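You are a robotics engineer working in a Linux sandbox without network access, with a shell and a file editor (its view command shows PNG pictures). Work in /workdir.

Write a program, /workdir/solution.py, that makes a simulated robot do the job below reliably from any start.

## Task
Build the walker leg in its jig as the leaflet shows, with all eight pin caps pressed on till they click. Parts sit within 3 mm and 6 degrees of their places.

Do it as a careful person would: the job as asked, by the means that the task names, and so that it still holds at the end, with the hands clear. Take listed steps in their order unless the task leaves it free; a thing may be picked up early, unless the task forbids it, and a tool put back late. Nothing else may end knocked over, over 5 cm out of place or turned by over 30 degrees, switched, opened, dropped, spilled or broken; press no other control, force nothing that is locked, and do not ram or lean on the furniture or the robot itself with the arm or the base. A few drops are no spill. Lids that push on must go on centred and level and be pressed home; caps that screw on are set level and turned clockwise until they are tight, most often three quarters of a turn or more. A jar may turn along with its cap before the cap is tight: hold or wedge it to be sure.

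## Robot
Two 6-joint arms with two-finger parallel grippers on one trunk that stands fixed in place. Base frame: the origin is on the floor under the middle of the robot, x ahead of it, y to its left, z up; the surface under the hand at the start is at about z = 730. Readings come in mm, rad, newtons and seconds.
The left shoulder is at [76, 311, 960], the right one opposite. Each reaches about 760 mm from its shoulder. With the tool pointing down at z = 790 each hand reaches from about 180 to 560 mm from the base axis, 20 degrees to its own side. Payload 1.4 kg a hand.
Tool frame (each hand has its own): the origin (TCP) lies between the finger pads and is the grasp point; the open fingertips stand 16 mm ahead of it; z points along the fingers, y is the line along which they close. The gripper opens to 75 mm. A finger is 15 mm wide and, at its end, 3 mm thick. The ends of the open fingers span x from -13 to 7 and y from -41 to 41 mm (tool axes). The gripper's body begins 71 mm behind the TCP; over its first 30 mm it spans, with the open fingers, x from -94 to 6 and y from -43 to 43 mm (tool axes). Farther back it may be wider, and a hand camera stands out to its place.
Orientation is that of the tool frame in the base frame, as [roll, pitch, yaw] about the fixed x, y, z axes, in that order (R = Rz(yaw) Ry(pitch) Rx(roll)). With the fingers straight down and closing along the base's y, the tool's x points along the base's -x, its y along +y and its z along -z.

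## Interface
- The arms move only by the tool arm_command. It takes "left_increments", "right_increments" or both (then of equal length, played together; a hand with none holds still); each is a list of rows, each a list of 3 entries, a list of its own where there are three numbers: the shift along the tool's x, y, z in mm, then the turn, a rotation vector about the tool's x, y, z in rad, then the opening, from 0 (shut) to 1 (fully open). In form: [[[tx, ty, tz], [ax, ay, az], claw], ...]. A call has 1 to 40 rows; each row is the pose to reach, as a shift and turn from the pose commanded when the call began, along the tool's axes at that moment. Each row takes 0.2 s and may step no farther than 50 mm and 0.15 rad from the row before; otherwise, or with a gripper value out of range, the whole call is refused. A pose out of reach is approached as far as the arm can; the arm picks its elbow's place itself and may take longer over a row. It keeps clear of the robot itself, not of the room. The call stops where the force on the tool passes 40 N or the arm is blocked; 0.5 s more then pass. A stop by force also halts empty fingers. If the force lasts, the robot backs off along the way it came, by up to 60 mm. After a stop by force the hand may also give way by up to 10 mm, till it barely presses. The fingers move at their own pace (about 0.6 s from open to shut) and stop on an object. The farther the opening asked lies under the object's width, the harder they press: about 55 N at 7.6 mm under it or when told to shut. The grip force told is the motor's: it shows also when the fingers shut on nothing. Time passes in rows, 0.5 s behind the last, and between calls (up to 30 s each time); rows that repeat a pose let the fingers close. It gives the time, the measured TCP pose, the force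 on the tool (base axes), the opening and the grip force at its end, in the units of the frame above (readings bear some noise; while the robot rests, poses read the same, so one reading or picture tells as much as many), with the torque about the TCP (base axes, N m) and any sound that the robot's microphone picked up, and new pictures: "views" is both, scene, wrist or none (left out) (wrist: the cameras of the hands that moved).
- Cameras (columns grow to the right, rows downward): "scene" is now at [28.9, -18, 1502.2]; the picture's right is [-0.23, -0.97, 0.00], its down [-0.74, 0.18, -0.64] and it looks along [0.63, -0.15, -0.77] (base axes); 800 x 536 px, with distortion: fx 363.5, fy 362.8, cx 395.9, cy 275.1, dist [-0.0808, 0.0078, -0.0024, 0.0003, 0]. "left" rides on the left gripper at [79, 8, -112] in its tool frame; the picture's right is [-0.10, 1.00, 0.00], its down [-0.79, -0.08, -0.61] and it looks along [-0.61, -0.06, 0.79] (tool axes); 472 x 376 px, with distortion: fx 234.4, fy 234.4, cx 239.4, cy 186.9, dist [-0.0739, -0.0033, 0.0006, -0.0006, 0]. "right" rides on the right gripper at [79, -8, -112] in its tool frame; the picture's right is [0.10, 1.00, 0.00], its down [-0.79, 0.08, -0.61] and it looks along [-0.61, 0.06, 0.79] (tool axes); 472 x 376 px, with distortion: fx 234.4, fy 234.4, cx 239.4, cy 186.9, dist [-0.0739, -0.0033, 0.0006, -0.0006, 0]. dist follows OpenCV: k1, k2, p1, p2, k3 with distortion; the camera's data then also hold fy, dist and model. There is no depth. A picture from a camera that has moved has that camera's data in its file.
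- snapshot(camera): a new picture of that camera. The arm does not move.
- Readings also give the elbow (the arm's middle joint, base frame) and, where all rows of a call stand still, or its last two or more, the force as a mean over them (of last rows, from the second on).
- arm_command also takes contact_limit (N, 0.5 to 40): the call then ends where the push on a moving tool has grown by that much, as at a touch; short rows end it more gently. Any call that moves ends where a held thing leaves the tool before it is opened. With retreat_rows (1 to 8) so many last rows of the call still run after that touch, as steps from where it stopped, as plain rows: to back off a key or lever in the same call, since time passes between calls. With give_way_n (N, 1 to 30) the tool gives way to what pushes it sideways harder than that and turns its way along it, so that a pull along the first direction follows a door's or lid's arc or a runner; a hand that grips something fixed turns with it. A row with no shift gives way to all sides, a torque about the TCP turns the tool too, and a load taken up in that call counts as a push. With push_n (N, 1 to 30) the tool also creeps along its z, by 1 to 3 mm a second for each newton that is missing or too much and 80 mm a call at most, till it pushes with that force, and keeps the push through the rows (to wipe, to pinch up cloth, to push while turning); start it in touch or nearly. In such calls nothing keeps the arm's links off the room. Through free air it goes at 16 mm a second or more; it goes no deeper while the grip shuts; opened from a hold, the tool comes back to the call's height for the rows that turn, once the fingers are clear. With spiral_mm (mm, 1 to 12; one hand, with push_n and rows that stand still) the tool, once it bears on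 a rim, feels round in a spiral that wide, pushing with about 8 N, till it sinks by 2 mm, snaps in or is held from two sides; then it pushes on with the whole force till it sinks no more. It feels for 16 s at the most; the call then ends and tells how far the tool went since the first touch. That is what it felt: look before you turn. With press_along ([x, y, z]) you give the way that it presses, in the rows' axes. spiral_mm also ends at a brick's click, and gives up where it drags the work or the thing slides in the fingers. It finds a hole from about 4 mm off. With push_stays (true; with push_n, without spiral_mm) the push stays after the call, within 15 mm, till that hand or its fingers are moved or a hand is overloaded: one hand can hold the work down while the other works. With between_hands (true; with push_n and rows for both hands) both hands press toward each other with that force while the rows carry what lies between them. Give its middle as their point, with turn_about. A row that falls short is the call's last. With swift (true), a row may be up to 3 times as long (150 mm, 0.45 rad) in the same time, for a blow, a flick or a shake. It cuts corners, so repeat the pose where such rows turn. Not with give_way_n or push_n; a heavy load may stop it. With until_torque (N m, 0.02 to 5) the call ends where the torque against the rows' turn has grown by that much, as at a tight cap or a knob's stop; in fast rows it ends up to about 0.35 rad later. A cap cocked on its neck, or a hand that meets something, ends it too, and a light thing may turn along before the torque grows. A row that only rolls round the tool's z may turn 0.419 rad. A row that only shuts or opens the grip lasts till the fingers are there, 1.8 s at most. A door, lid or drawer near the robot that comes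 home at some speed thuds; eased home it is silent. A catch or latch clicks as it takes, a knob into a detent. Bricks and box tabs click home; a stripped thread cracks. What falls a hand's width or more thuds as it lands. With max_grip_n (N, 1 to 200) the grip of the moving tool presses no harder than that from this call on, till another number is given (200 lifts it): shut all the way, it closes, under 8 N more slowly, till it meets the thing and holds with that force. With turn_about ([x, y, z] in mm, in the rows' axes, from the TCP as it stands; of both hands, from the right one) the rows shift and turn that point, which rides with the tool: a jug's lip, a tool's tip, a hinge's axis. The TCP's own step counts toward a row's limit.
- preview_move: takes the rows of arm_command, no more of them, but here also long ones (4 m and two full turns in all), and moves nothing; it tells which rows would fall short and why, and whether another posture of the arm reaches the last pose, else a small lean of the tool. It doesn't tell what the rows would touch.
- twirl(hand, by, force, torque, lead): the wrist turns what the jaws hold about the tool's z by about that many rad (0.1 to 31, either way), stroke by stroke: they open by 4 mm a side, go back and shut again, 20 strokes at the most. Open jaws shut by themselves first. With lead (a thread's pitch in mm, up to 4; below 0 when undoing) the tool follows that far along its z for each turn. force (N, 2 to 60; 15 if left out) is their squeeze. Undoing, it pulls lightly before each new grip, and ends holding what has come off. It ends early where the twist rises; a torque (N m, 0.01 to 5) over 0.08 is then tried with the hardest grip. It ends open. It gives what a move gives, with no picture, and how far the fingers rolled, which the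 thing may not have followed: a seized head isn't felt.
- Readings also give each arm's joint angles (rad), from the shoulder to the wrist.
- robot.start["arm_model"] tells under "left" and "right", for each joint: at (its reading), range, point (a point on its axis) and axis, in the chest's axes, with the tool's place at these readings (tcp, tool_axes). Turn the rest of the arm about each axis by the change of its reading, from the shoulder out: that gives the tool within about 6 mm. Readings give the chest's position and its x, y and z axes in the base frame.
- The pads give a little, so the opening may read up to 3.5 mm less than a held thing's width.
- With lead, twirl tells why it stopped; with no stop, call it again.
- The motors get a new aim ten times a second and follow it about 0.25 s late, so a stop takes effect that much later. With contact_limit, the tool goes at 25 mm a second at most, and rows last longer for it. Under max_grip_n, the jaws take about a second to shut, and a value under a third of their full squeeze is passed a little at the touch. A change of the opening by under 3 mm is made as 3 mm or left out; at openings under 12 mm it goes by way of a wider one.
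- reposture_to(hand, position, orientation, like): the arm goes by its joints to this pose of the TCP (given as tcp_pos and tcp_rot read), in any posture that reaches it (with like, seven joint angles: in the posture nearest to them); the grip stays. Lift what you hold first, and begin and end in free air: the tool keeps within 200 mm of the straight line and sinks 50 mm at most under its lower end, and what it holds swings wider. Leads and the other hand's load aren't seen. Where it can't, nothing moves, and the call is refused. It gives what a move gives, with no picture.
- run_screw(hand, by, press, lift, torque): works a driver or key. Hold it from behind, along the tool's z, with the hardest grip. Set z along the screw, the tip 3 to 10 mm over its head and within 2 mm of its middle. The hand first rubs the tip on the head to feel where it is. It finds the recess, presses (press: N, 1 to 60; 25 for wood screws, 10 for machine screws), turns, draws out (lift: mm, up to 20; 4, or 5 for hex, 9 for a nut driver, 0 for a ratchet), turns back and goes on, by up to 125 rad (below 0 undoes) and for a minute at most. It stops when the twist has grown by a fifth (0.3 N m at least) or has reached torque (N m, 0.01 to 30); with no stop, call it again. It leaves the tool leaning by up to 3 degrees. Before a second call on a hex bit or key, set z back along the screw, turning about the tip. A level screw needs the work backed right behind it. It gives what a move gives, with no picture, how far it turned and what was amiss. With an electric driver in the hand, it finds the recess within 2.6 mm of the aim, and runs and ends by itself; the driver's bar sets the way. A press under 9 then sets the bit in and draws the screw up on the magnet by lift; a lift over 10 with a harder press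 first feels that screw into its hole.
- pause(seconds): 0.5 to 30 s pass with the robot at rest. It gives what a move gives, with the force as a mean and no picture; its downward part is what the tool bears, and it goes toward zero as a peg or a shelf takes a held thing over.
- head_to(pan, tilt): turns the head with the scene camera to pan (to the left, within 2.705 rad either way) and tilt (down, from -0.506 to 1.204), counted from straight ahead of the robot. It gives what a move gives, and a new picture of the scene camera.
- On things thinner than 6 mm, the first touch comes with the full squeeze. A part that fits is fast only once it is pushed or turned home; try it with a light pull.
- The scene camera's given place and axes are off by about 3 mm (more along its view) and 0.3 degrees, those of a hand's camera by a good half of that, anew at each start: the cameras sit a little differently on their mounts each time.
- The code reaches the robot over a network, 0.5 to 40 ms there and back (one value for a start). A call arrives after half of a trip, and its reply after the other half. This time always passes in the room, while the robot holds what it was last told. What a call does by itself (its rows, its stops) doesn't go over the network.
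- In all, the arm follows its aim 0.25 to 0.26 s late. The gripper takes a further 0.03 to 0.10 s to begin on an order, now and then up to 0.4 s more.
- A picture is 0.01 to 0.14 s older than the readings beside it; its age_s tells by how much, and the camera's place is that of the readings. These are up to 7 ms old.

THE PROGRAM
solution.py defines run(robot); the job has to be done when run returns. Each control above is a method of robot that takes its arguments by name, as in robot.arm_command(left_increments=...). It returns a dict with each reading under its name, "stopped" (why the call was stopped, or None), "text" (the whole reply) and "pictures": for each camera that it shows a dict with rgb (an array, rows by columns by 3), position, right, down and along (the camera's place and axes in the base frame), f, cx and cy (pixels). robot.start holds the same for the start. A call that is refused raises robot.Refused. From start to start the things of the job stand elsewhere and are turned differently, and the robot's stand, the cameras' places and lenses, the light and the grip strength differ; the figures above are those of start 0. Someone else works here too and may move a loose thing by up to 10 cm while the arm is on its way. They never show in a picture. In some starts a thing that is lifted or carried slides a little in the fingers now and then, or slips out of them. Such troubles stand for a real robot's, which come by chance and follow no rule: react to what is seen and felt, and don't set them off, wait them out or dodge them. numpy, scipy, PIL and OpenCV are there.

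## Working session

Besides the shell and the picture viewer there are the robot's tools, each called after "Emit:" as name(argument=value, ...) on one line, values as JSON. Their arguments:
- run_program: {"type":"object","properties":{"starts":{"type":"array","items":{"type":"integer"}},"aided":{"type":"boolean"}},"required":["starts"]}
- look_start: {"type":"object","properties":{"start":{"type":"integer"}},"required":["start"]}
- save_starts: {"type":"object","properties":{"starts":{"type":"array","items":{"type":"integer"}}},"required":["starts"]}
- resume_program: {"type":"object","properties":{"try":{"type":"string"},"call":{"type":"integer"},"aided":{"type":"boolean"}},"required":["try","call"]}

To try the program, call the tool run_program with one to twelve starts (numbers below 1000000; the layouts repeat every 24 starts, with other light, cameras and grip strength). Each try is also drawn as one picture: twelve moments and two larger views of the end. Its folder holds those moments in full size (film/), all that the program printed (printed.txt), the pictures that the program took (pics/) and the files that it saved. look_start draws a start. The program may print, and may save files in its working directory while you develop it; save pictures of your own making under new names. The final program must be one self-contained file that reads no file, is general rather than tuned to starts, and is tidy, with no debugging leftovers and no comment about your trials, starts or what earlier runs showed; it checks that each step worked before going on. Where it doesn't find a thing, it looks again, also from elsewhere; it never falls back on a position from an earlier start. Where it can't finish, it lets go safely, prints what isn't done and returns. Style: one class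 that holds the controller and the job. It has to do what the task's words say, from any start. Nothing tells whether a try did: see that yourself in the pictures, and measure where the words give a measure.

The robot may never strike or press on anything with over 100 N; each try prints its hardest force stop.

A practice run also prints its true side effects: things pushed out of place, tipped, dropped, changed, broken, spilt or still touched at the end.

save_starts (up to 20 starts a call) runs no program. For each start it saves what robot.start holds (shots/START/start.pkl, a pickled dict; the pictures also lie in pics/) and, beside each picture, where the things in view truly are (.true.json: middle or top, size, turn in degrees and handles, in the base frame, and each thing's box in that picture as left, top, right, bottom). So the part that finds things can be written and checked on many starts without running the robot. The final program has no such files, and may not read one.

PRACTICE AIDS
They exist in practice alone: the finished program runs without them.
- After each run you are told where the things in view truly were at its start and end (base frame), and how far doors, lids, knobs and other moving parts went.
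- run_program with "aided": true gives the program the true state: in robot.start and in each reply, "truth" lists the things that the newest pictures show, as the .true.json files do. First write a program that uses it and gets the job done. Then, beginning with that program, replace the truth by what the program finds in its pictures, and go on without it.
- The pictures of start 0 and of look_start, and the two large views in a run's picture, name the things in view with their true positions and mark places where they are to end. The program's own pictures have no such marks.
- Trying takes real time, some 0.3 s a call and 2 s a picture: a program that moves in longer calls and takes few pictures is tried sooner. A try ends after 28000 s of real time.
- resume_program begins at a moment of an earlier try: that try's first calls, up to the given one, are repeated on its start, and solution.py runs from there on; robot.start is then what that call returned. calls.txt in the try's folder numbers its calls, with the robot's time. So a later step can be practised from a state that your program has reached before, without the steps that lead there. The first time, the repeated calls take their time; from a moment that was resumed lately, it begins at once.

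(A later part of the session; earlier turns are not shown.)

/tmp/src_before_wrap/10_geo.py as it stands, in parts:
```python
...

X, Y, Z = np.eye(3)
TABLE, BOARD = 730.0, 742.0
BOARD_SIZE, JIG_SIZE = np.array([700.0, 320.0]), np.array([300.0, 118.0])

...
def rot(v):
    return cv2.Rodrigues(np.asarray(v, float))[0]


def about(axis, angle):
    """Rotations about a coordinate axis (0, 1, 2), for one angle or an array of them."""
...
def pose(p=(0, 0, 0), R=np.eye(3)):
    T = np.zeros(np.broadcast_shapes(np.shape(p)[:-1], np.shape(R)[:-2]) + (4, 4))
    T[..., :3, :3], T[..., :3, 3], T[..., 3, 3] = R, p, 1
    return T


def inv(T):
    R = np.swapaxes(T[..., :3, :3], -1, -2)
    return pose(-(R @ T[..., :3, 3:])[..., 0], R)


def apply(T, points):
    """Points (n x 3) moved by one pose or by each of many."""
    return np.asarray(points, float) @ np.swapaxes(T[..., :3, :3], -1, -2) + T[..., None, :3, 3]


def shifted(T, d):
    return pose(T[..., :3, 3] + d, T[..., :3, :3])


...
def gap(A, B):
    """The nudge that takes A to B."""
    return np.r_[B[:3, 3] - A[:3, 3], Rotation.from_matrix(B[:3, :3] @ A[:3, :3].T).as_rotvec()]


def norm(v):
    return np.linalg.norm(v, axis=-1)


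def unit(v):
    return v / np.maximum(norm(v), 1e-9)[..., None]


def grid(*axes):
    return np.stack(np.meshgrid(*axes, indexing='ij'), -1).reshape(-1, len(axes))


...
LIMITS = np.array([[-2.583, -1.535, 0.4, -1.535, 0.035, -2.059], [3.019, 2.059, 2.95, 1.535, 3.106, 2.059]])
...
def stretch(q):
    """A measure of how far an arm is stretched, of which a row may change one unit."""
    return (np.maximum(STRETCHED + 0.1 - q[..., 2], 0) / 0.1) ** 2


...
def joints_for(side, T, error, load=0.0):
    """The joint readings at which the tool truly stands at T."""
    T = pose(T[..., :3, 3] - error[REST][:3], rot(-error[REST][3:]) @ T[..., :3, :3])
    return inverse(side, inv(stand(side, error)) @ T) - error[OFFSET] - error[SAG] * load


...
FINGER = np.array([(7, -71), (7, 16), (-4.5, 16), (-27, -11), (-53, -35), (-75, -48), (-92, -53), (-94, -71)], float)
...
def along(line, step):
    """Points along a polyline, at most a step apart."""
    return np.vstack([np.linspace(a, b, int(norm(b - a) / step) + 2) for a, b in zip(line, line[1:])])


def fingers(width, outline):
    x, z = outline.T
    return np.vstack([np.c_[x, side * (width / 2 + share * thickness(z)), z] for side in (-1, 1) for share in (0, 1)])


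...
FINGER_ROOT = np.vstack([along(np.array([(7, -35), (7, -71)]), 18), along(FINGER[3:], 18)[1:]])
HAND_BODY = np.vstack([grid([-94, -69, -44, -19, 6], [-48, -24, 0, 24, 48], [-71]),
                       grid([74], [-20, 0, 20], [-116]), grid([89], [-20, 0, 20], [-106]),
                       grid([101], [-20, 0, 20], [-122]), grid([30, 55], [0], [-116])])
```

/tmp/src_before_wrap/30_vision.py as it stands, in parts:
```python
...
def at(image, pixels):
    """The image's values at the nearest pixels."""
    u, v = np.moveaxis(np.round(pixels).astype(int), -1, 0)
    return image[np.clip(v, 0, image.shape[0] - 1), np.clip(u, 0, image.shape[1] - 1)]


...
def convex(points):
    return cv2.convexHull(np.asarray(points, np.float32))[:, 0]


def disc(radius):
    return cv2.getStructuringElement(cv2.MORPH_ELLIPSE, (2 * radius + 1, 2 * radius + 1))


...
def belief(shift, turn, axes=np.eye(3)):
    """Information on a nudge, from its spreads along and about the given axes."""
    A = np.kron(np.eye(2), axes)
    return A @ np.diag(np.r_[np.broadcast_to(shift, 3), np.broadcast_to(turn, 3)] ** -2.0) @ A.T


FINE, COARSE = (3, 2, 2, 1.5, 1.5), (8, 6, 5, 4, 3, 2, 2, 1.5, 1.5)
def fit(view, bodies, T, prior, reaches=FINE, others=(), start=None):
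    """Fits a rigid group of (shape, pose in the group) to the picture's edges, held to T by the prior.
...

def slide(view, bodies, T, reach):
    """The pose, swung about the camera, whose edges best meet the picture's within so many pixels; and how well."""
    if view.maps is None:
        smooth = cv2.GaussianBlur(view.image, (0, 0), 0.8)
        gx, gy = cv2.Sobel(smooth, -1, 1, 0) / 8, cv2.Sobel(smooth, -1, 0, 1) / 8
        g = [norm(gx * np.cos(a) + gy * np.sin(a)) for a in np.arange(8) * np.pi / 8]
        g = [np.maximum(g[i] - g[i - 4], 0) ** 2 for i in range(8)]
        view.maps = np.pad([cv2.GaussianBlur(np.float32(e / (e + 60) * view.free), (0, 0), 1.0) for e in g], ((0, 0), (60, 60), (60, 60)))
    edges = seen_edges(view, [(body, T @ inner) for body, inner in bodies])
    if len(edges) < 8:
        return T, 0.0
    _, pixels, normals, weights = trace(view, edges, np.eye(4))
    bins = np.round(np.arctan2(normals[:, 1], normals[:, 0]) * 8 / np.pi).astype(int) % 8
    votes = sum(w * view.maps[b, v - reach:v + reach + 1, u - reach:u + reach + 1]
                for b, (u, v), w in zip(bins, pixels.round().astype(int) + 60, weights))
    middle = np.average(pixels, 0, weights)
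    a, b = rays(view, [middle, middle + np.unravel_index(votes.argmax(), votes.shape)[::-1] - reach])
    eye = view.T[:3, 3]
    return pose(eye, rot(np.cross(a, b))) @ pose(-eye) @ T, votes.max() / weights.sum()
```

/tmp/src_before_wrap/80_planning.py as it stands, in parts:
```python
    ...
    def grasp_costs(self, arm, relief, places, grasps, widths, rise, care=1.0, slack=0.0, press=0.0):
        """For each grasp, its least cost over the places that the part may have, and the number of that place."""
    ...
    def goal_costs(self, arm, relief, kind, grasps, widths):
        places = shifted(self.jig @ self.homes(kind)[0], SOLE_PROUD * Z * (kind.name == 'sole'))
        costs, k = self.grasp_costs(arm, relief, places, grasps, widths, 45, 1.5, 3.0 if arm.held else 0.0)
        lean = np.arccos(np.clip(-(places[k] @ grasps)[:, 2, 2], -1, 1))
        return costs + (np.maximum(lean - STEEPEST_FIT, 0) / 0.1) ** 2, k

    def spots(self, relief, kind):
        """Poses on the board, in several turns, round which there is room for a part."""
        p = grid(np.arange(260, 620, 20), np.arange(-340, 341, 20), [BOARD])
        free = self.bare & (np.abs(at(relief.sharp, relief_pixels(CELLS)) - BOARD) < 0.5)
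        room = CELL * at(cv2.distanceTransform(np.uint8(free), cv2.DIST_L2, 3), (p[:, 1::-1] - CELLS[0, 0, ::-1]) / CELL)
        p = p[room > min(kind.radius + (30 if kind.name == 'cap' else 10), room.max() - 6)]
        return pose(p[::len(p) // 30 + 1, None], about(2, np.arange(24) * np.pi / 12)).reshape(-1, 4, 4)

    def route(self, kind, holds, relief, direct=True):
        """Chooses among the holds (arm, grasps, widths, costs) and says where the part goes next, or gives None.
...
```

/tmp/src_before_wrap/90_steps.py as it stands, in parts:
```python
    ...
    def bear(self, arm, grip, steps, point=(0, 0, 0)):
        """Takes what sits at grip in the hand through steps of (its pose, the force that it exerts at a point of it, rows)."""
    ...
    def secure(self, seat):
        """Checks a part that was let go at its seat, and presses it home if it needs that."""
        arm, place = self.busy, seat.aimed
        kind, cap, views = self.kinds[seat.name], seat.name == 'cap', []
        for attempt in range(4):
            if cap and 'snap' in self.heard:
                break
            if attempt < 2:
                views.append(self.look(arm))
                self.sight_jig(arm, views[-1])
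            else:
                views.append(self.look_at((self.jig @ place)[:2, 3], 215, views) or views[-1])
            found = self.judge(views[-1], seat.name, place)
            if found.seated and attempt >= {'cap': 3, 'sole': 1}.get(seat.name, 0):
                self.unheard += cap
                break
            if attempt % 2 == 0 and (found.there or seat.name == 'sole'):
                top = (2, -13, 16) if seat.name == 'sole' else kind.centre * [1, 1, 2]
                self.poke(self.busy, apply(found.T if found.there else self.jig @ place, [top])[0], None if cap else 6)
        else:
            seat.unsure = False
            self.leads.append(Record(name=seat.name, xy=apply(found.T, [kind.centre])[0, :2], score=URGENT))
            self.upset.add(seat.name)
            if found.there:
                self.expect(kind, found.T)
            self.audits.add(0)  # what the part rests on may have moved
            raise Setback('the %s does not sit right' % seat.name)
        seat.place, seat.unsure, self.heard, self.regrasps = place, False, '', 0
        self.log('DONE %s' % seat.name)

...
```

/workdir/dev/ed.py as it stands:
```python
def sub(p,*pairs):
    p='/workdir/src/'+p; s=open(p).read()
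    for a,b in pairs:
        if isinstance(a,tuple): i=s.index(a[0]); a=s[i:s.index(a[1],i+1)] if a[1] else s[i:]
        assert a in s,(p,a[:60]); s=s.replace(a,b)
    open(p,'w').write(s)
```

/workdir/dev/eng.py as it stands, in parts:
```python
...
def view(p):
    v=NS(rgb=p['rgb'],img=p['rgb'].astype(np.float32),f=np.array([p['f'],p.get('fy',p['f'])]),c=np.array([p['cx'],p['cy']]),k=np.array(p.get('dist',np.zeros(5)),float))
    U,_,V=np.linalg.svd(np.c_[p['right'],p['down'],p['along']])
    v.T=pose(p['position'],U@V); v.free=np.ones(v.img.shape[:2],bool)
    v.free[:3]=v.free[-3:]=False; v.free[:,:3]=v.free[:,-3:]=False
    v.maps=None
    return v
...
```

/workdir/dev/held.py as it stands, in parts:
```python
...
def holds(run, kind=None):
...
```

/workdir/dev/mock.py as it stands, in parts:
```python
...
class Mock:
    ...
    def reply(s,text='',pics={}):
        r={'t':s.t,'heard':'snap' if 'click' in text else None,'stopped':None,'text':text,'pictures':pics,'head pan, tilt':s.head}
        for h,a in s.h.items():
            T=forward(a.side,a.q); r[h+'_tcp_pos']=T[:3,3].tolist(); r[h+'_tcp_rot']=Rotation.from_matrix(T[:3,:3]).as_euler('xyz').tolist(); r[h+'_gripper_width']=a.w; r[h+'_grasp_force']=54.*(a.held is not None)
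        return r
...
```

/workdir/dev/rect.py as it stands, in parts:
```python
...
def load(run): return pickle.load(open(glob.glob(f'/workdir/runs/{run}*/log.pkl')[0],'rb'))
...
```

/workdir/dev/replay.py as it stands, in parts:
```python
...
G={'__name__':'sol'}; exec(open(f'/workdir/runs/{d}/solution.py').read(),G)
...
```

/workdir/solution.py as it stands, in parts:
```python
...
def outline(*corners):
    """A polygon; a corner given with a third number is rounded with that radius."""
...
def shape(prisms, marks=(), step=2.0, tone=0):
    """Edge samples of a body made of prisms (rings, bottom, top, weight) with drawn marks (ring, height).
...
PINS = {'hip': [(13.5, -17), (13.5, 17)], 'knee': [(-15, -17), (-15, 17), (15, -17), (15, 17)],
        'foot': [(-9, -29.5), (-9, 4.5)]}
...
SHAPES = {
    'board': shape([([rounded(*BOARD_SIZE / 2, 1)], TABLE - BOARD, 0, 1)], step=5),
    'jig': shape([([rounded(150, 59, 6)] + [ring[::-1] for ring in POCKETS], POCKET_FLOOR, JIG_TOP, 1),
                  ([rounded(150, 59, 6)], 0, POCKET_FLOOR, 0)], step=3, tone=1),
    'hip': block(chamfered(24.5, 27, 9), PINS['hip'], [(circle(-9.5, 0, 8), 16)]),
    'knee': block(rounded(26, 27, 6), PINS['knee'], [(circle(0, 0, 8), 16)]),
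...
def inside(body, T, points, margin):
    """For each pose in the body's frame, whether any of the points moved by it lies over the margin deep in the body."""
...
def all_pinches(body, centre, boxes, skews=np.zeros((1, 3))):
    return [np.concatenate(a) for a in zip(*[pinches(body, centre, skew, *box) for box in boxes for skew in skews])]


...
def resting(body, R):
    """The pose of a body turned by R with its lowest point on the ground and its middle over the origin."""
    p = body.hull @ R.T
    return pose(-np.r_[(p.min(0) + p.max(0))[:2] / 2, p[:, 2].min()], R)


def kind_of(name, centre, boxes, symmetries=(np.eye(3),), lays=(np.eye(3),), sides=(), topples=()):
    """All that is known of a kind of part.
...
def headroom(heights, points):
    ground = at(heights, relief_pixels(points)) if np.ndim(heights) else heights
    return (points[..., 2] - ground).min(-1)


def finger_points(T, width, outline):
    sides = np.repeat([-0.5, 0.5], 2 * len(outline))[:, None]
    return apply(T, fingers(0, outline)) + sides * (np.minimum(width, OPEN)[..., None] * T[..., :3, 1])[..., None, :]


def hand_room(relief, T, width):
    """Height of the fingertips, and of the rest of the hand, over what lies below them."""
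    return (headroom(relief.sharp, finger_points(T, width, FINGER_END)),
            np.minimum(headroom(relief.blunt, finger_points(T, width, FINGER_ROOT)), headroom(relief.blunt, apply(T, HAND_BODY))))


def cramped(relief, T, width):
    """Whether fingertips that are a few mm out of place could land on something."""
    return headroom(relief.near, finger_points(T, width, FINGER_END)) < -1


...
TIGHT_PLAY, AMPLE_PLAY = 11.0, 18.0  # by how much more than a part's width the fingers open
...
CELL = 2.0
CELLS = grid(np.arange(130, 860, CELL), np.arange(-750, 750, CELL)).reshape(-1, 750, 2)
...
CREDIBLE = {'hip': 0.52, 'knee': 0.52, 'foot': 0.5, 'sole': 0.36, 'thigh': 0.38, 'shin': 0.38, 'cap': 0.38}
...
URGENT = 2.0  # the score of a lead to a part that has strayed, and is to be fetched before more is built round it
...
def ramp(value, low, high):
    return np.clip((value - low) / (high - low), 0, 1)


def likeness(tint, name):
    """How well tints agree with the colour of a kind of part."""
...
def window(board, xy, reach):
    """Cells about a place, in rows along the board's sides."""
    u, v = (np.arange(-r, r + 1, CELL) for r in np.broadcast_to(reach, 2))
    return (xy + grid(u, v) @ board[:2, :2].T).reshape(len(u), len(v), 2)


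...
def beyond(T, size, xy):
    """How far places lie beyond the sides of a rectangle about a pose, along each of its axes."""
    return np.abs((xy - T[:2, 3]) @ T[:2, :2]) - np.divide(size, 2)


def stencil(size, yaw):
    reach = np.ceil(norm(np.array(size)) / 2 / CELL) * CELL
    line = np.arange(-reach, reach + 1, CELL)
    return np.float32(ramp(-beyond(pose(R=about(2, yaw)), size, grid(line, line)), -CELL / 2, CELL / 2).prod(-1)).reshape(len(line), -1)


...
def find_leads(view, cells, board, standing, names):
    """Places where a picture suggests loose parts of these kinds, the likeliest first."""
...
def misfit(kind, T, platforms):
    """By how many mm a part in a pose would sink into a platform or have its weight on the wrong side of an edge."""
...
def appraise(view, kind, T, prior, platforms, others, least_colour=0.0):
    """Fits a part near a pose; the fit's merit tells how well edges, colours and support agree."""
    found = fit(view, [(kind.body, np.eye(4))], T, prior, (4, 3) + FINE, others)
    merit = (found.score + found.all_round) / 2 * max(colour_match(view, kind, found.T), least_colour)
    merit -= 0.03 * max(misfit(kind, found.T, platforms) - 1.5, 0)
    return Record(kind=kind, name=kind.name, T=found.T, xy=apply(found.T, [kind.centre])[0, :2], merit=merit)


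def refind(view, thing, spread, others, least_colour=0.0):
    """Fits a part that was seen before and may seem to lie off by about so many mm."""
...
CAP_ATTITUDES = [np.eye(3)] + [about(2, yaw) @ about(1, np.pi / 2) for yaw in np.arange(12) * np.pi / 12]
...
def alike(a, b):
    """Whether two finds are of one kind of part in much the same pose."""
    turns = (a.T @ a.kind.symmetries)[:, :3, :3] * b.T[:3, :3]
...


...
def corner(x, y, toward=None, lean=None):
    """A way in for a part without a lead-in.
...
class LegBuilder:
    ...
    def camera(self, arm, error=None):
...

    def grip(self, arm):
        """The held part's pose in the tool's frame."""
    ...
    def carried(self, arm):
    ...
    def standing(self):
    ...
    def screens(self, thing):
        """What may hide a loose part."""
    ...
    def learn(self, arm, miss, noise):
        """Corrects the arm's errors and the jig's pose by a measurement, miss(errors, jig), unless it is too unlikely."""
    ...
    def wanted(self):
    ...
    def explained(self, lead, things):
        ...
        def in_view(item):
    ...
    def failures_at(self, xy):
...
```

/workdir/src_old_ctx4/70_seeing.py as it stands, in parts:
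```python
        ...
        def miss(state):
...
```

```bash
cd /workdir; cat > /tmp/wrap.txt <<'E'
@10:155
    """A nudge for each mm of height over T that keeps all joints turning one way, so their friction stays the same."""
@20:42
        share = weight * min(1, length / n / step)
        rows.extend(np.r_[a + u * (b - a), (b - a) / length, left, right, sharp, share, tones]
@20:57
    walls = [(np.vstack(rings), np.vstack([np.roll(r, -1, 0) for r in rings]), bottom, top)
             for rings, bottom, top, _ in prisms]
@20:58
    corners = [np.vstack([np.c_[rings[0], np.full(len(rings[0]), z)] for z in (bottom, top)])
               for rings, bottom, top, _ in prisms]
@20:89
    'sole': shape([([outline((0.4, -42), (9, -42, 2), (9, 42, 2), (0.4, 42),
                             (0.4, -7), (-9, -3), (-9, -23), (0.4, -19))], 0, 16, 1)]),
@30:21
                  f=np.array([picture['f'], picture.get('fy', picture['f'])]),
                  c=np.array([picture['cx'], picture['cy']]),
@30:31
    return np.stack([x * g + 2 * p1 * x * y + p2 * (r + 2 * x * x),
                     y * g + p1 * (r + 2 * y * y) + 2 * p2 * x * y], -1) * view.f + view.c
@30:129
    profile = sum(cv2.remap(view.image, line + a * aside, None, cv2.INTER_CUBIC, borderMode=cv2.BORDER_REPLICATE)
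                  for a in (-1, 0, 1)) / 3
@30:176
    return Record(T=T, score=hits.sum() / weights.sum(), all_round=hits @ evenly / (weights @ evenly),
                  count=weights.sum(), info=info)
@30:186
        maps = [cv2.GaussianBlur(np.float32(e / (e + 60) * view.free), (0, 0), 1.0) for e in g]
        view.maps = np.pad(maps, ((0, 0), (60, 60), (60, 60)))
@40:9
    """For each pose in the body's frame, whether a point moved by it lies more than the margin deep in the body."""
@40:17
            level = (p[..., 2] > bottom + margin) & (p[..., 2] < top - margin)
            hit[k] |= ((at(plan, p[..., :2] * 4 + 240) > 0) & level).any(1)
@40:22
    """Tool poses in a part's frame, with widths and costs, that pinch the box from low to high along an axis.

    The fingers are turned out of square with the box by the rotation vector skew.
    """
@40:27
    steps = [np.linspace(-h, h, 7) * min(0.9, 28 / h) if h > 9.5
             else 1.5 * (h > 0) * np.arange(-int(h / 1.5 + 1.4), h / 1.5 + 1.4) for h in half]
@40:41
    hits, grazes = (inside(body, G, fingers(width + play, along(FINGER[:5], 3)), margin)
                    for play, margin in ((1, 0.25), (11, -2.5)))
@40:42
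    costs = np.concatenate(costs) + penalty + 3 * grazes + 25 * skew @ skew
    return G[~hits], np.full((~hits).sum(), width), costs[~hits]
@40:50
    """Grasps that are good only for moving a part: on a pin or another narrow place, square to it or not."""
@40:52
        pins = [(axis, (x - 3, y - 3, 17), (x + 3, y + 3, 30))
                for x, y in PINS.get(kind.name, [])[:2] for axis in (0, 1)]
@40:54
        every = all_pinches(kind.body, kind.centre, pins or kind.boxes, skews)
        kind.makeshifts = [a[::len(kind.symmetries) // 12 + 1] for a in every]
@40:72
    falls = [(resting(body, R), resting(body, max(lays, key=lambda lay: lay[2] @ R[2])), 2.0 + 3 * np.arccos(R[2, 2]))
             for R in topples]
    return Record(name=name, body=body, centre=centre, boxes=boxes,
                  grasps=grasps, widths=widths, costs=costs, makeshifts=None,
@40:75
                  lays=[(resting(body, R), resting(body, R), 12.0 * (R[2, 2] < 0.5)) for R in lays] + falls)
@40:76
@40:81
    block = dict(lays=[upright] + [about(axis, a) for axis in (0, 1) for a in (-quarter, quarter)],
                 sides=[about(0, half)],
@40:85
        kind_of('knee', (0, 0, 8), [(0, (-26, -20, 0), (26, 20, 16)), (1, (-20, -27, 0), (20, 27, 16))],
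                (upright, about(2, half)), **block),
@40:92
        kind_of('cap', (0, 0, 6), [(1, (-3, -7, 1.5), (3, 7, 12)), (2, (-5, -5, 0), (5, 5, 12), 2)],
                about(2, np.arange(24) * half / 12),
@40:97
                             topples=[about(0, a) for a in (-0.85, -0.4, 0.4, 0.85)]
                             + [about(1, a) for a in (-0.25, 0.25)]))
@40:112
    return Record(sharp=cv2.dilate(heights, disc(1)), near=cv2.dilate(heights, disc(4)),
                  blunt=cv2.dilate(heights, np.ones((19, 19), np.uint8)))
@40:134
            np.minimum(headroom(relief.blunt, finger_points(T, width, FINGER_ROOT)),
                       headroom(relief.blunt, apply(T, HAND_BODY))))
@40:151
    opened = np.add(hand_room(relief, T, width + TIGHT_PLAY), press)
    tips, body = np.minimum(hand_room(relief, T, width), opened) + slack
@40:166
             + (np.maximum(0.2 - margin, 0) / 0.12) ** 2 + (np.maximum(35 - trunk, 0) / 20) ** 2
             + (np.maximum(q[:, 2] - 2.55, 0) / 0.2) ** 2)
@40:179
    turns = np.round(grasps[order, :3, 1:3].reshape(-1, 6), 3) + 0.0
    return order[np.sort(np.unique(turns, axis=0, return_index=True)[1])][:40]
@45:59
    depth = -beyond(pose(R=about(2, yaw)), size, grid(line, line))
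    return np.float32(ramp(depth, -CELL / 2, CELL / 2).prod(-1)).reshape(len(line), -1)


def covered(weights, kernel):
    """The weight under a stencil, for each place of its middle."""
    return cv2.filter2D(np.float32(weights), -1, kernel, borderType=cv2.BORDER_CONSTANT)
@45:65
        sums = [covered(weights, stencil(size, yaw)) for yaw in yaws]
@45:89
    found = best_fit(fit(view, built, T @ pose(R=about(2, yaw)), prior, (3, 3) + FINE) for yaw in (0, np.pi))
@45:108
        margins = [(48, 48) if i == axis else (0, 0) for i in range(3)]
        padded = np.pad(np.where(shown[..., None], tint, np.inf), margins, constant_values=np.inf)
@45:122
    ground = cv2.GaussianBlur(green * tint, (0, 0), 20) / cv2.GaussianBlur(green, (0, 0), 20)[..., None]
    lighter, greener, _ = np.moveaxis(tint - ground, -1, 0)
@45:129
            ring = np.sort([np.roll(light, np.round(7.5 * about(2, a)[:2, 0]).astype(int), (0, 1))
                            for a in np.arange(12) * np.pi / 6], 0)
@45:130
            darker = np.minimum(ring[1] - light, 0.7) * 1.4 + 0.1 * (ring[6] - light)
            score = darker * likeness(cv2.blur(tint, (5, 5)), name)
@45:137
                core, near, far = ((covered(match, k), k.sum()) for k in (core, near, far))
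@45:165
                prior = belief((6, 6, 2.5), (0.05, 0.12, 0.1), np.c_[away, np.cross(Z, away), Z])
                yield rot(tilt * np.cross(Z, away)) @ R, ground, prior
@45:207
        contrast = np.median(outer[:, 0]) - np.percentile(inner[:, 0], 15)
        return ramp(np.median(lighter), 0.45, 0.18) * ramp(contrast, 0.05, 0.25)
@45:226
    return max((appraise(view, kind, T, prior, (), others, least_colour) for T in starts), key=lambda f: f.merit)
@45:233
    """How much the end that the camera faces, with a dark hole or without, speaks for a cap being upside down."""
@45:242
    return any(cv2.pointPolygonTest(convex(apply(one.T, one.kind.body.hull)[:, :2]), tuple(other.xy), True) > -3
               for one, other in ((a, b), (b, a)))
@45:256
    lowest = apply(T, kind.body.hull)[:, 2].min()
    drop = min((level - lowest for _, _, *levels in platforms for level in levels), key=abs)
@45:275
                family = families.setdefault((level, R[2] @ rest[2, :3] > 0.999), [])
                family.append((vote - 0.01 * misfit(kind, T, platforms), T, prior))
@55:15
    lean = 0.085 * np.cross(Z, toward) if lean is None else np.array(lean)
    return Record(low=np.array([x, y, 0.0]), toward=toward, lean=lean)
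@55:22
    'hip': Record(depth=5, home=3.2, push=7,
                  ways=[corner(x, y * side) for x, y in ((-20, 22.5), (24, 26.5)) for side in (-1, 1)]),
@55:25
    'sole': Record(depth=16, home=13, push=5,
                   ways=[corner(-9, -3, (-0.8, 1, 0), (-0.1, 0, 0)), corner(-9, -23, (-0.8, -1, 0), (0.1, 0, 0))]),
@60:30
        self.shunned = []  # tool poses at which a step failed
        self.regrasps = 0  # parts laid down since a seat was filled
@60:41
            turn = Rotation.from_euler('xyz', reply[arm.name + '_tcp_rot']).as_matrix()
            read = pose(reply[arm.name + '_tcp_pos'], turn)
@60:81
        """Moves through steps of (joint aim, least number of rows to get there); tells whether all were in reach."""
@60:88
            need = max(norm(strides[:, :3]).max() / 42, norm(strides[:, 3:]).max() / 0.13,
@60:89
                       np.abs(goal - aims[-1]).max() / 0.14, 8 * np.abs(np.diff(stretch(joints))).max())
@60:152
            room = np.min([*hand_room(relief, poses, arm.width), headroom(relief.blunt, apply(poses, load))], 0)
@60:157
            q = joints_for(arm.side, shifted(line, lift), arm.error, arm.load)
            q = np.clip(q, LIMITS[0] + 0.03, LIMITS[1] - 0.03)
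@70:15
        parts = [(SHAPES[seat.name], seat.place) for seat in self.seats if seat.place is not None]
        return [(SHAPES['jig'], np.eye(4))] + parts
@70:42
        cells = window(board, board[:2, 3], BOARD_SIZE / 2 + 130)
        self.leads = find_leads(view, cells, board, self.standing(), self.wanted())
@70:47
        """Corrects the arm's errors and the jig's pose by a measurement, miss(errors, jig), if it is likely enough."""
@70:72
            starts = [slide(view, self.built, self.jig @ pose(R=about(2, a)), 40)[0]
                      for a in np.radians([-6, -3, 0, 3, 6])]
@70:73
            found = best_fit(fit(view, self.built, T, belief(15, 0.1), (9, 9) + COARSE, others)
                             for T in starts + [self.jig])
@70:81
        noise = 1.5 * np.linalg.inv(found.info)
        learnt = self.learn(arm, lambda error, jig: gap(jig, self.camera(arm, error) @ seen), noise)
@70:100
        """Tool poses, with costs, from which the hand's camera has a point in clear view from so far or farther."""
@70:101
        *turns, extra = grid(HEADINGS, np.linspace(-0.4, 0.8, 7), (-0.4, -0.2, 0, 0.2, 0.4), (0, 45, 100)).T
@70:143
        if first or not cap:
            prior = belief((1, 2, 1), (0.01, 0.02, 0.02), axes)
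        else:
            prior = belief((0.3, 0.3, 0.6), 0.01, T[:3, :3])
@70:146
            if held.firm:
                turns, spread = np.outer((-0.15, 0.15), Y), (0.02, 0.2, 0.02)
            else:
                turns, spread = 0.3 * np.vstack([np.eye(3), -np.eye(3)]), 0.2
@70:151
                starts += [pad @ pose(R=rot(turn)) @ inv(pad) @ T for turn in turns]
                starts += [shifted(T, d * axes[:, 0]) for d in (-5, 5)]
@70:152
            slid = best_fit(fit(view, body, T, prior, COARSE[2 * cap:], self.standing(), start) for start in starts)
@70:172
        self.loose.append(Record(kind=kind, name=kind.name, T=T, xy=apply(T, [kind.centre])[0, :2],
                                 merit=0.9, fresh=False, looks=0, evidence=0.15))

    def suspect(self, kind, T):
        """Notes that a part has strayed, and may lie any way up near a pose."""
        self.leads.append(Record(name=kind.name, xy=apply(T, [kind.centre])[0, :2], score=URGENT))
        self.upset.add(kind.name)
@70:175
        return any(thing.name == lead.name and norm(thing.xy - lead.xy) < 10 + 0.3 * thing.kind.radius
                   for thing in things)
@70:215
            guesses = [Record(kind=kind, name='cap', T=shifted(resting(kind.body, R), (*cap.xy, level)))
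                       for R in CAP_ATTITUDES]
@70:229
        """Makes out the parts about a target, if thorough also on the jig, and forgets those that are not there."""
@70:231
        prior = belief((5, 5, 1), (0.002, 0.002, 0.008))
        found = fit(view, [(SHAPES['board'], np.eye(4))], self.rough_board, prior, COARSE, standing)
@70:240
        finds = [refind(view, thing, 4, self.screens(thing))
                 for thing in self.loose if in_view(thing) or thing is target]
@70:243
        leads = [lead for lead in leads
                 if lead.score > 0.25 and norm(lead.xy - target.xy) < 110 and not self.explained(lead, finds)]
@70:253
            earlier = [old for old in self.loose if old.name == thing.name and norm(old.xy - thing.xy) < 25]
            thing.looks = thing.fresh + max((old.looks for old in earlier), default=0)
@70:254
            before = max((old.evidence for old in earlier if alike(old, thing)), default=0)
            thing.evidence = thing.merit - CREDIBLE[thing.name] + before
@70:261
        self.leads = [lead for lead in self.leads if not self.explained(lead, self.loose)
                      and not (in_view(lead) and norm(lead.xy - target.xy) < 60)]
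@70:273
        handy = 0.08 * np.tanh(self.busy.side * item.xy[1] / 80) if self.busy else 0
        return worth - 0.1 * min(self.failures_at(item.xy), 4) + handy
@70:276
        """A loose part of a kind, just seen from close by.

        Looks at the places that are known, then searches with the head camera, then all over the board with the hands.
        """
@70:289
                candidates = [item for item in self.loose + self.leads if item.name == name]
                best = max(candidates, key=self.promise, default=None)
@80:8
        """The heights of all on the table; what is beside and behind the board, as the leaflet, is taken to be tall."""
@80:15
        bodies = [(SHAPES['board'], self.board), *self.standing()]
        bodies += [(thing.kind.body, thing.T) for thing in sure if thing is not without]
@80:34
                turned, moved = 3 - (T[:, :3, :3] * bad[:3, :3]).sum((1, 2)), norm(T[:, :3, 3] - bad[:3, 3])
                cost += 2.5 * np.exp(-turned / 0.3 - (moved / 25) ** 2)
@80:54
        distances = cv2.distanceTransform(np.uint8(free), cv2.DIST_L2, 3)
        room = CELL * at(distances, (p[:, 1::-1] - CELLS[0, 0, ::-1]) / CELL)
@80:74
        finals = [(arm, kind.costs + self.goal_costs(arm, relief, kind, kind.grasps, kind.widths)[0])
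                  for arm in self.arms]
        symmetries = kind.symmetries[:1] if kind.name == 'cap' else kind.symmetries
@80:90
                                for arm, costs in finals for S in symmetries], 0)
@80:100
                        best = Record(cost=cost[j], arm=arm, index=index[j], seat=None,
                                      place=spots[j] @ raised, rest=spots[j] @ rest)
@80:115
                    price = cost[k] + costs[k] + 4 * makeshift + 0.7 * (arm is not self.busy)
                    holds.append((arm, grasps[k], widths[k], price))
@80:121
                tight = cramped(relief, plan.tool, plan.width + AMPLE_PLAY)
                plan.opening = plan.width + (TIGHT_PLAY if tight else AMPLE_PLAY)
@80:125
        """How the shut fingertips best reach all stations (point, relief): cost, arm and tool pose about the point."""
@80:129
        costs = np.array([sum(self.grasp_costs(arm, relief, pose(point)[None], hands, shut, 40, 2.0)[0]
                              for point, relief in stations) for arm in arms])
@80:130
@80:140
        rests = kind.rests + [kind.rests[0] @ S for S in kind.symmetries]
        rest = max((rest[:3, :3] for rest in rests), key=lambda R: R[2] @ thing.T[2, :3])
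@80:146
            beside = (beyond(self.board, BOARD_SIZE, outline).max(1).min() > 3
                      and outline[:, 0].min() > self.board[0, 3] - BOARD_SIZE[1] / 2)
@80:150
                cost = min((self.grasp_costs(arm, relief, places, grasps, widths, 40, press=3.0)[0] + costs).min()
                           for arm in self.arms)
@80:155
        """A touch, with a start and an end, by which the fingertips push a part to where it can be taken; or None."""
@90:5
        """Takes what sits at grip in the hand through steps of (its pose, the force it exerts at its point, rows)."""
@90:19
            self.suspect(held.kind, self.carried(arm))
@90:20
@90:49
        rows = int(norm(plan.end - plan.start) / 5) + 3
        self.bear(arm, tip, [(pose(plan.end + error), 1.5 * unit(plan.shift), rows)])
@90:91
        arm.held = Record(kind=thing.kind, seen=seen, anchor=seen, width=plan.width, firm=not plan.makeshift,
                          score=0.65, failures=0)
@90:99
        if score > 0.5 and arm.held.firm:  # the part is midway between the fingers, which tells how the camera sits
@90:126
        direct = held.firm and held.failures < (2 if held.kind.name == 'cap' else 3)
        plan = self.route(held.kind, [hold], self.relief(), direct)
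@90:185
            steps = [(down, 0 * Z, 3), (down, -1.5 * Z, 2), (within, 2.5 * side - 1.5 * Z, 5),
                     (within, 2.5 * side - 1.5 * Z, 1), (home, 1.5 * side - 3 * Z, 5)]
@90:186
        steps += [(home, -entry.push * Z, 3), (home, -entry.push * Z, 1), (home, -2 * Z, 3)]
        self.bear(arm, self.grip(arm), steps, way.low)
@90:194
        tilt = 0.13 if seat.name in ('cap', 'sole') else 0.05
        sunk = off[2] < entry.home and norm(off[:2]) < 3.5 and norm(off[3:5]) < tilt
@90:243
        corners_off = norm(apply(found.T, body.hull) - apply(home, body.hull)).max()
        found.seated = found.there and norm(off[:3]) < 2.8 and corners_off < 3.8
@90:277
        """Looks whether the blocks, the sole and the links are still in place; opens the seat of one that is not."""
@90:341
            except (Setback, self.robot.Refused, ValueError) as setback:  # the last: a plan had nothing to go on
E
python3 - <<'E'
import glob,re
R={}
for l in open('/tmp/wrap.txt'):
    if l.startswith('@'): k=tuple(l[1:].strip().split(':')); R[k]=[]
    else: R[k].append(l)
for f in glob.glob('/workdir/src/*.py'):
    L=open(f).readlines(); n=f.split('/')[-1][:2]
    open(f,'w').write(''.join(''.join(R.get((n,str(i+1)),[l])) for i,l in enumerate(L)))
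exec(open('/workdir/dev/ed.py').read())
sub('30_vision.py',("def slide(view, bodies","def best_fit(fits):\n    return max(fits, key=lambda found: found.score)\n\n\ndef slide(view, bodies"))
sub('10_geo.py',("X, Y, Z = np.eye(3)\n","X, Y, Z = np.eye(3)\nHEADINGS = np.arange(24) * np.pi / 12\n"))
sub('80_planning.py',("np.arange(24) * np.pi / 12","HEADINGS"))
sub('90_steps.py',("""            self.leads.append(Record(name=seat.name, xy=apply(found.T, [kind.centre])[0, :2], score=URGENT))
            self.upset.add(seat.name)
""","""            self.suspect(kind, found.T)
"""))
E
./strip.sh; awk 'length>120 {print NR": "$0}' solution.py; diff /tmp/src_before_wrap/90_steps.py src/90_steps.py | head -40; cat dev/m.py; cat dev/replay.py
```

```text
5c5
<         """Takes what sits at grip in the hand through steps of (its pose, the force that it exerts at a point of it, rows)."""
---
>         """Takes what sits at grip in the hand through steps of (its pose, the force it exerts at its point, rows)."""
19,20c19
<             self.leads.append(Record(name=held.kind.name, xy=apply(self.carried(arm), [held.kind.centre])[0, :2], score=URGENT))
<             self.upset.add(held.kind.name)
---
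>             self.suspect(held.kind, self.carried(arm))
49c48,49
<         self.bear(arm, tip, [(pose(plan.end + error), 1.5 * unit(plan.shift), int(norm(plan.end - plan.start) / 5) + 3)])
---
>         rows = int(norm(plan.end - plan.start) / 5) + 3
>         self.bear(arm, tip, [(pose(plan.end + error), 1.5 * unit(plan.shift), rows)])
91c91,92
<         arm.held = Record(kind=thing.kind, seen=seen, anchor=seen, width=plan.width, firm=not plan.makeshift, score=0.65, failures=0)
---
>         arm.held = Record(kind=thing.kind, seen=seen, anchor=seen, width=plan.width, firm=not plan.makeshift,
>                           score=0.65, failures=0)
99c100
<         if score > 0.5 and arm.held.firm:  # the part sits midway between the fingers, which tells how the camera is mounted
---
>         if score > 0.5 and arm.held.firm:  # the part is midway between the fingers, which tells how the camera sits
126c127,128
<         plan = self.route(held.kind, [hold], self.relief(), direct=held.firm and held.failures < (2 if held.kind.name == 'cap' else 3))
---
>         direct = held.firm and held.failures < (2 if held.kind.name == 'cap' else 3)
>         plan = self.route(held.kind, [hold], self.relief(), direct)
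185,186c187,190
<             steps = [(down, 0 * Z, 3), (down, -1.5 * Z, 2), (within, 2.5 * side - 1.5 * Z, 5), (within, 2.5 * side - 1.5 * Z, 1), (home, 1.5 * side - 3 * Z, 5)]
<         self.bear(arm, self.grip(arm), steps + [(home, -entry.push * Z, 3), (home, -entry.push * Z, 1), (home, -2 * Z, 3)], way.low)
---
>             steps = [(down, 0 * Z, 3), (down, -1.5 * Z, 2), (within, 2.5 * side - 1.5 * Z, 5),
>                      (within, 2.5 * side - 1.5 * Z, 1), (home, 1.5 * side - 3 * Z, 5)]
>         steps += [(home, -entry.push * Z, 3), (home, -entry.push * Z, 1), (home, -2 * Z, 3)]
>         self.bear(arm, self.grip(arm), steps, way.low)
194c198,199
<         sunk = off[2] < entry.home and norm(off[:2]) < 3.5 and norm(off[3:5]) < 0.05 + 0.08 * (seat.name in ('cap', 'sole'))
---
>         tilt = 0.13 if seat.name in ('cap', 'sole') else 0.05
import sys,os,time; os.makedirs('/tmp/mock',exist_ok=True); src=open('/workdir/solution.py').read(); os.chdir('/tmp/mock')
exec(compile(src,'/workdir/solution.py','exec')); exec(compile(open('/workdir/dev/mock.py').read(),'/workdir/dev/mock.py','exec')); KINDS=catalogue()
for n in sys.argv[1:]:
    t0=time.time(); m=Mock(int(n)); run(m); print('MOCK',n,'filled',sum(s.filled for s in m.seats),'calls',m.calls,'pics',m.pics,'t %.0f cpu %.0f'%(m.t,time.time()-t0))
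# python3 dev/replay.py 020_start31 114 [more calls]: replays a run with its own code; saves the builder's state before the first plan/call after each index
import sys,pickle,os,cv2,copy
d=sys.argv[1]; stops=sorted(int(a) for a in sys.argv[2:])
os.makedirs('/tmp/rp',exist_ok=True); os.chdir('/tmp/rp')
G={'__name__':'sol'}; exec(open(f'/workdir/runs/{d}/solution.py').read(),G)
L,V=pickle.load(open(f'/workdir/runs/{d}/log.pkl','rb'))
def dec(r):
    return dict(r,pictures={c:dict(p,rgb=cv2.imdecode(p['rgb'],1)) for c,p in r['pictures'].items()}) if r.get('pictures') else r
class Done(BaseException): pass
class R:
    Refused=type('Refused',(Exception,),{})
    def __init__(s): s.start=dec(L[0][2]); s.log=[0]; s.views={}
    def __getattr__(s,name):
        def f(**k):
            i=len(s.log)
            if stops and i>stops[0]:
                st={k:v for k,v in b.__dict__.items() if k not in('robot',)}
                pickle.dump(st,open(f'/workdir/runs/{d}/state{stops.pop(0)}.pkl','wb'))
                if not stops: raise Done
            assert L[i][0]==name,(i,name,L[i][0]); s.log.append(0); return dec(L[i][2])
        return f
b=G['LegBuilder'](R())
try: b.build(); b.finish()
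except Done: pass
```

```bash
cd /workdir; cat > dev/same.py <<'E'
# python3 dev/same.py file run: replays a run's replies into a program; reports the first command that differs
import sys,pickle,os,cv2,numpy as np
f,d=sys.argv[1:3]; G={'__name__':'sol'}; exec(open(f).read(),G)
L,V=pickle.load(open(f'/workdir/runs/{d}/log.pkl','rb'))
def dec(r): return dict(r,pictures={c:dict(p,rgb=cv2.imdecode(p['rgb'],1)) for c,p in r['pictures'].items()}) if r.get('pictures') else r
class Done(BaseException): pass
flat=lambda k:np.array([x for n in sorted(k) if n.endswith('increments') for row in k[n] for x in (*row[0],*row[1],row[2])])
class R:
    Refused=type('Refused',(Exception,),{}); i=0; start=dec(L[0][2])
    def __getattr__(s,name):
        def g(**k):
            R.i+=1; n,k0,r=L[R.i]; a,b=flat(k),flat(k0)
            if n!=name or a.shape!=b.shape or (len(a) and np.abs(a-b).max()>1e-3): print('DIFFERS at',R.i,'of',len(L)); raise Done
            return dec(r)
        return g
try: G['run'](R()); print('SAME',R.i,len(L))
except Done: pass
E
(python3 dev/same.py solution.py 028_start52 | tail -1; python3 dev/same.py solution.py 028_start59 | tail -1) & (python3 dev/same.py solution.py 028_start58 | tail -1;  python3 dev/same.py solution.py 028_start54 | tail -1) ; wait
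```

```text
DIFFERS at 356 of 650
SAME 491 492
SAME 497 498
SAME 531 532
```

```bash
cd /workdir; python3 dev/same.py /tmp/before_wrap.py 028_start58 | tail -1; awk '($1>=350 && $1<=362)' runs/028_start58/dbg.txt | cut -c1-125; python3 - <<'E'
import ast,collections
src=open('/workdir/solution.py').read(); t=ast.parse(src)
names=collections.Counter(n.id for n in ast.walk(t) if isinstance(n,ast.Name) and isinstance(n.ctx,ast.Load))
attrs=collections.Counter(n.attr for n in ast.walk(t) if isinstance(n,ast.Attribute) and isinstance(n.ctx,ast.Load))
for n in t.body:
    if isinstance(n,ast.FunctionDef) and not names[n.name]: print('unused fn',n.name)
    if isinstance(n,ast.Assign):
        for x in ast.walk(n.targets[0]):
            if isinstance(x,ast.Name) and not names[x.id]: print('unused const',x.id)
nodoc=[]
for f in ast.walk(t):
    if isinstance(f,ast.FunctionDef):
        st={n.id for n in ast.walk(f) if isinstance(n,ast.Name) and isinstance(n.ctx,ast.Store)}|{a.arg for a in f.args.args}
        ld={n.id for n in ast.walk(f) if isinstance(n,ast.Name) and isinstance(n.ctx,ast.Load)}
        if st-ld-{'_','self'}: print('unused in',f.name,st-ld-{'_','self'})
        if not ast.get_docstring(f): nodoc.append(f.name)
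    if isinstance(f,ast.ClassDef):
        for m in f.body:
            if isinstance(m,ast.FunctionDef) and not attrs[m.name] and m.name!='__init__': print('unused method',m.name)
print(nodoc)
kw={k.arg for n in ast.walk(t) if isinstance(n,ast.Call) and getattr(n.func,'id','')=='Record' for k in n.keywords}|{n.attr for n in ast.walk(t) if isinstance(n,ast.Attribute) and isinstance(n.ctx,ast.Store)}
print('unread attrs',[k for k in kw if not attrs[k]])
E
```

```text
DIFFERS at 356 of 650
352   judge shin 0.80 0.77 0.73 n182 jig 0.62 n694 chi6 like 0.87 [0.3 -1.1 1.3|-1.18 0.20 -0.19]
352 DONE shin 
355 stock shin [473. 268.] jig 0.73 n171 chi1: shin[473. 269.]0.60/14 shin[474. 268.]0.66/24 
355 PICK shin [474. 268.] left cost 7.4 lean 44 w 14 seat 
358   refind 0.39 [3.6 2.1 -2.7|0.35 -0.17 -0.28]
360   refind 0.48 [3.1 2.6 -0.6|0.31 -0.43 0.30]
361   at 18 [-0.8 1.3 -1.0|0.30 0.51 0.16]
unused const PIN_TOP
unused fn on_plane
unused fn run
unused in misfit {'ground'}
unused in line_up {'score'}
unused in insert {'score'}
['rot', 'pose', 'inv', 'shifted', 'norm', 'unit', 'grid', 'batches', 'shoulder', 'forward', 'reach_margin', 'stand', 'true_tool', 'thickness', 'fingers', 'circle', 'rounded', 'chamfered', 'block', 'link', 'project', 'rays', 'on_plane', 'fill', 'convex', 'disc', 'best_fit', 'all_pinches', 'catalogue', 'relief_pixels', 'patches_of', 'headroom', 'finger_points', 'cheapest_of_each_turn', 'ramp', 'greenness', 'stencil', 'levelled', 'find_board', 'run', 'edge', 'best', '__init__', 'camera', 'carried', 'joints', 'move', 'as_read', 'set_opening', 'park', 'look', 'standing', 'wanted', 'note_bare', 'explained', 'failures_at', 'open_seats', 'goal_costs', 'lay_down', 'truly', 'jig', 'in_view', 'box']
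unread attrs []
```

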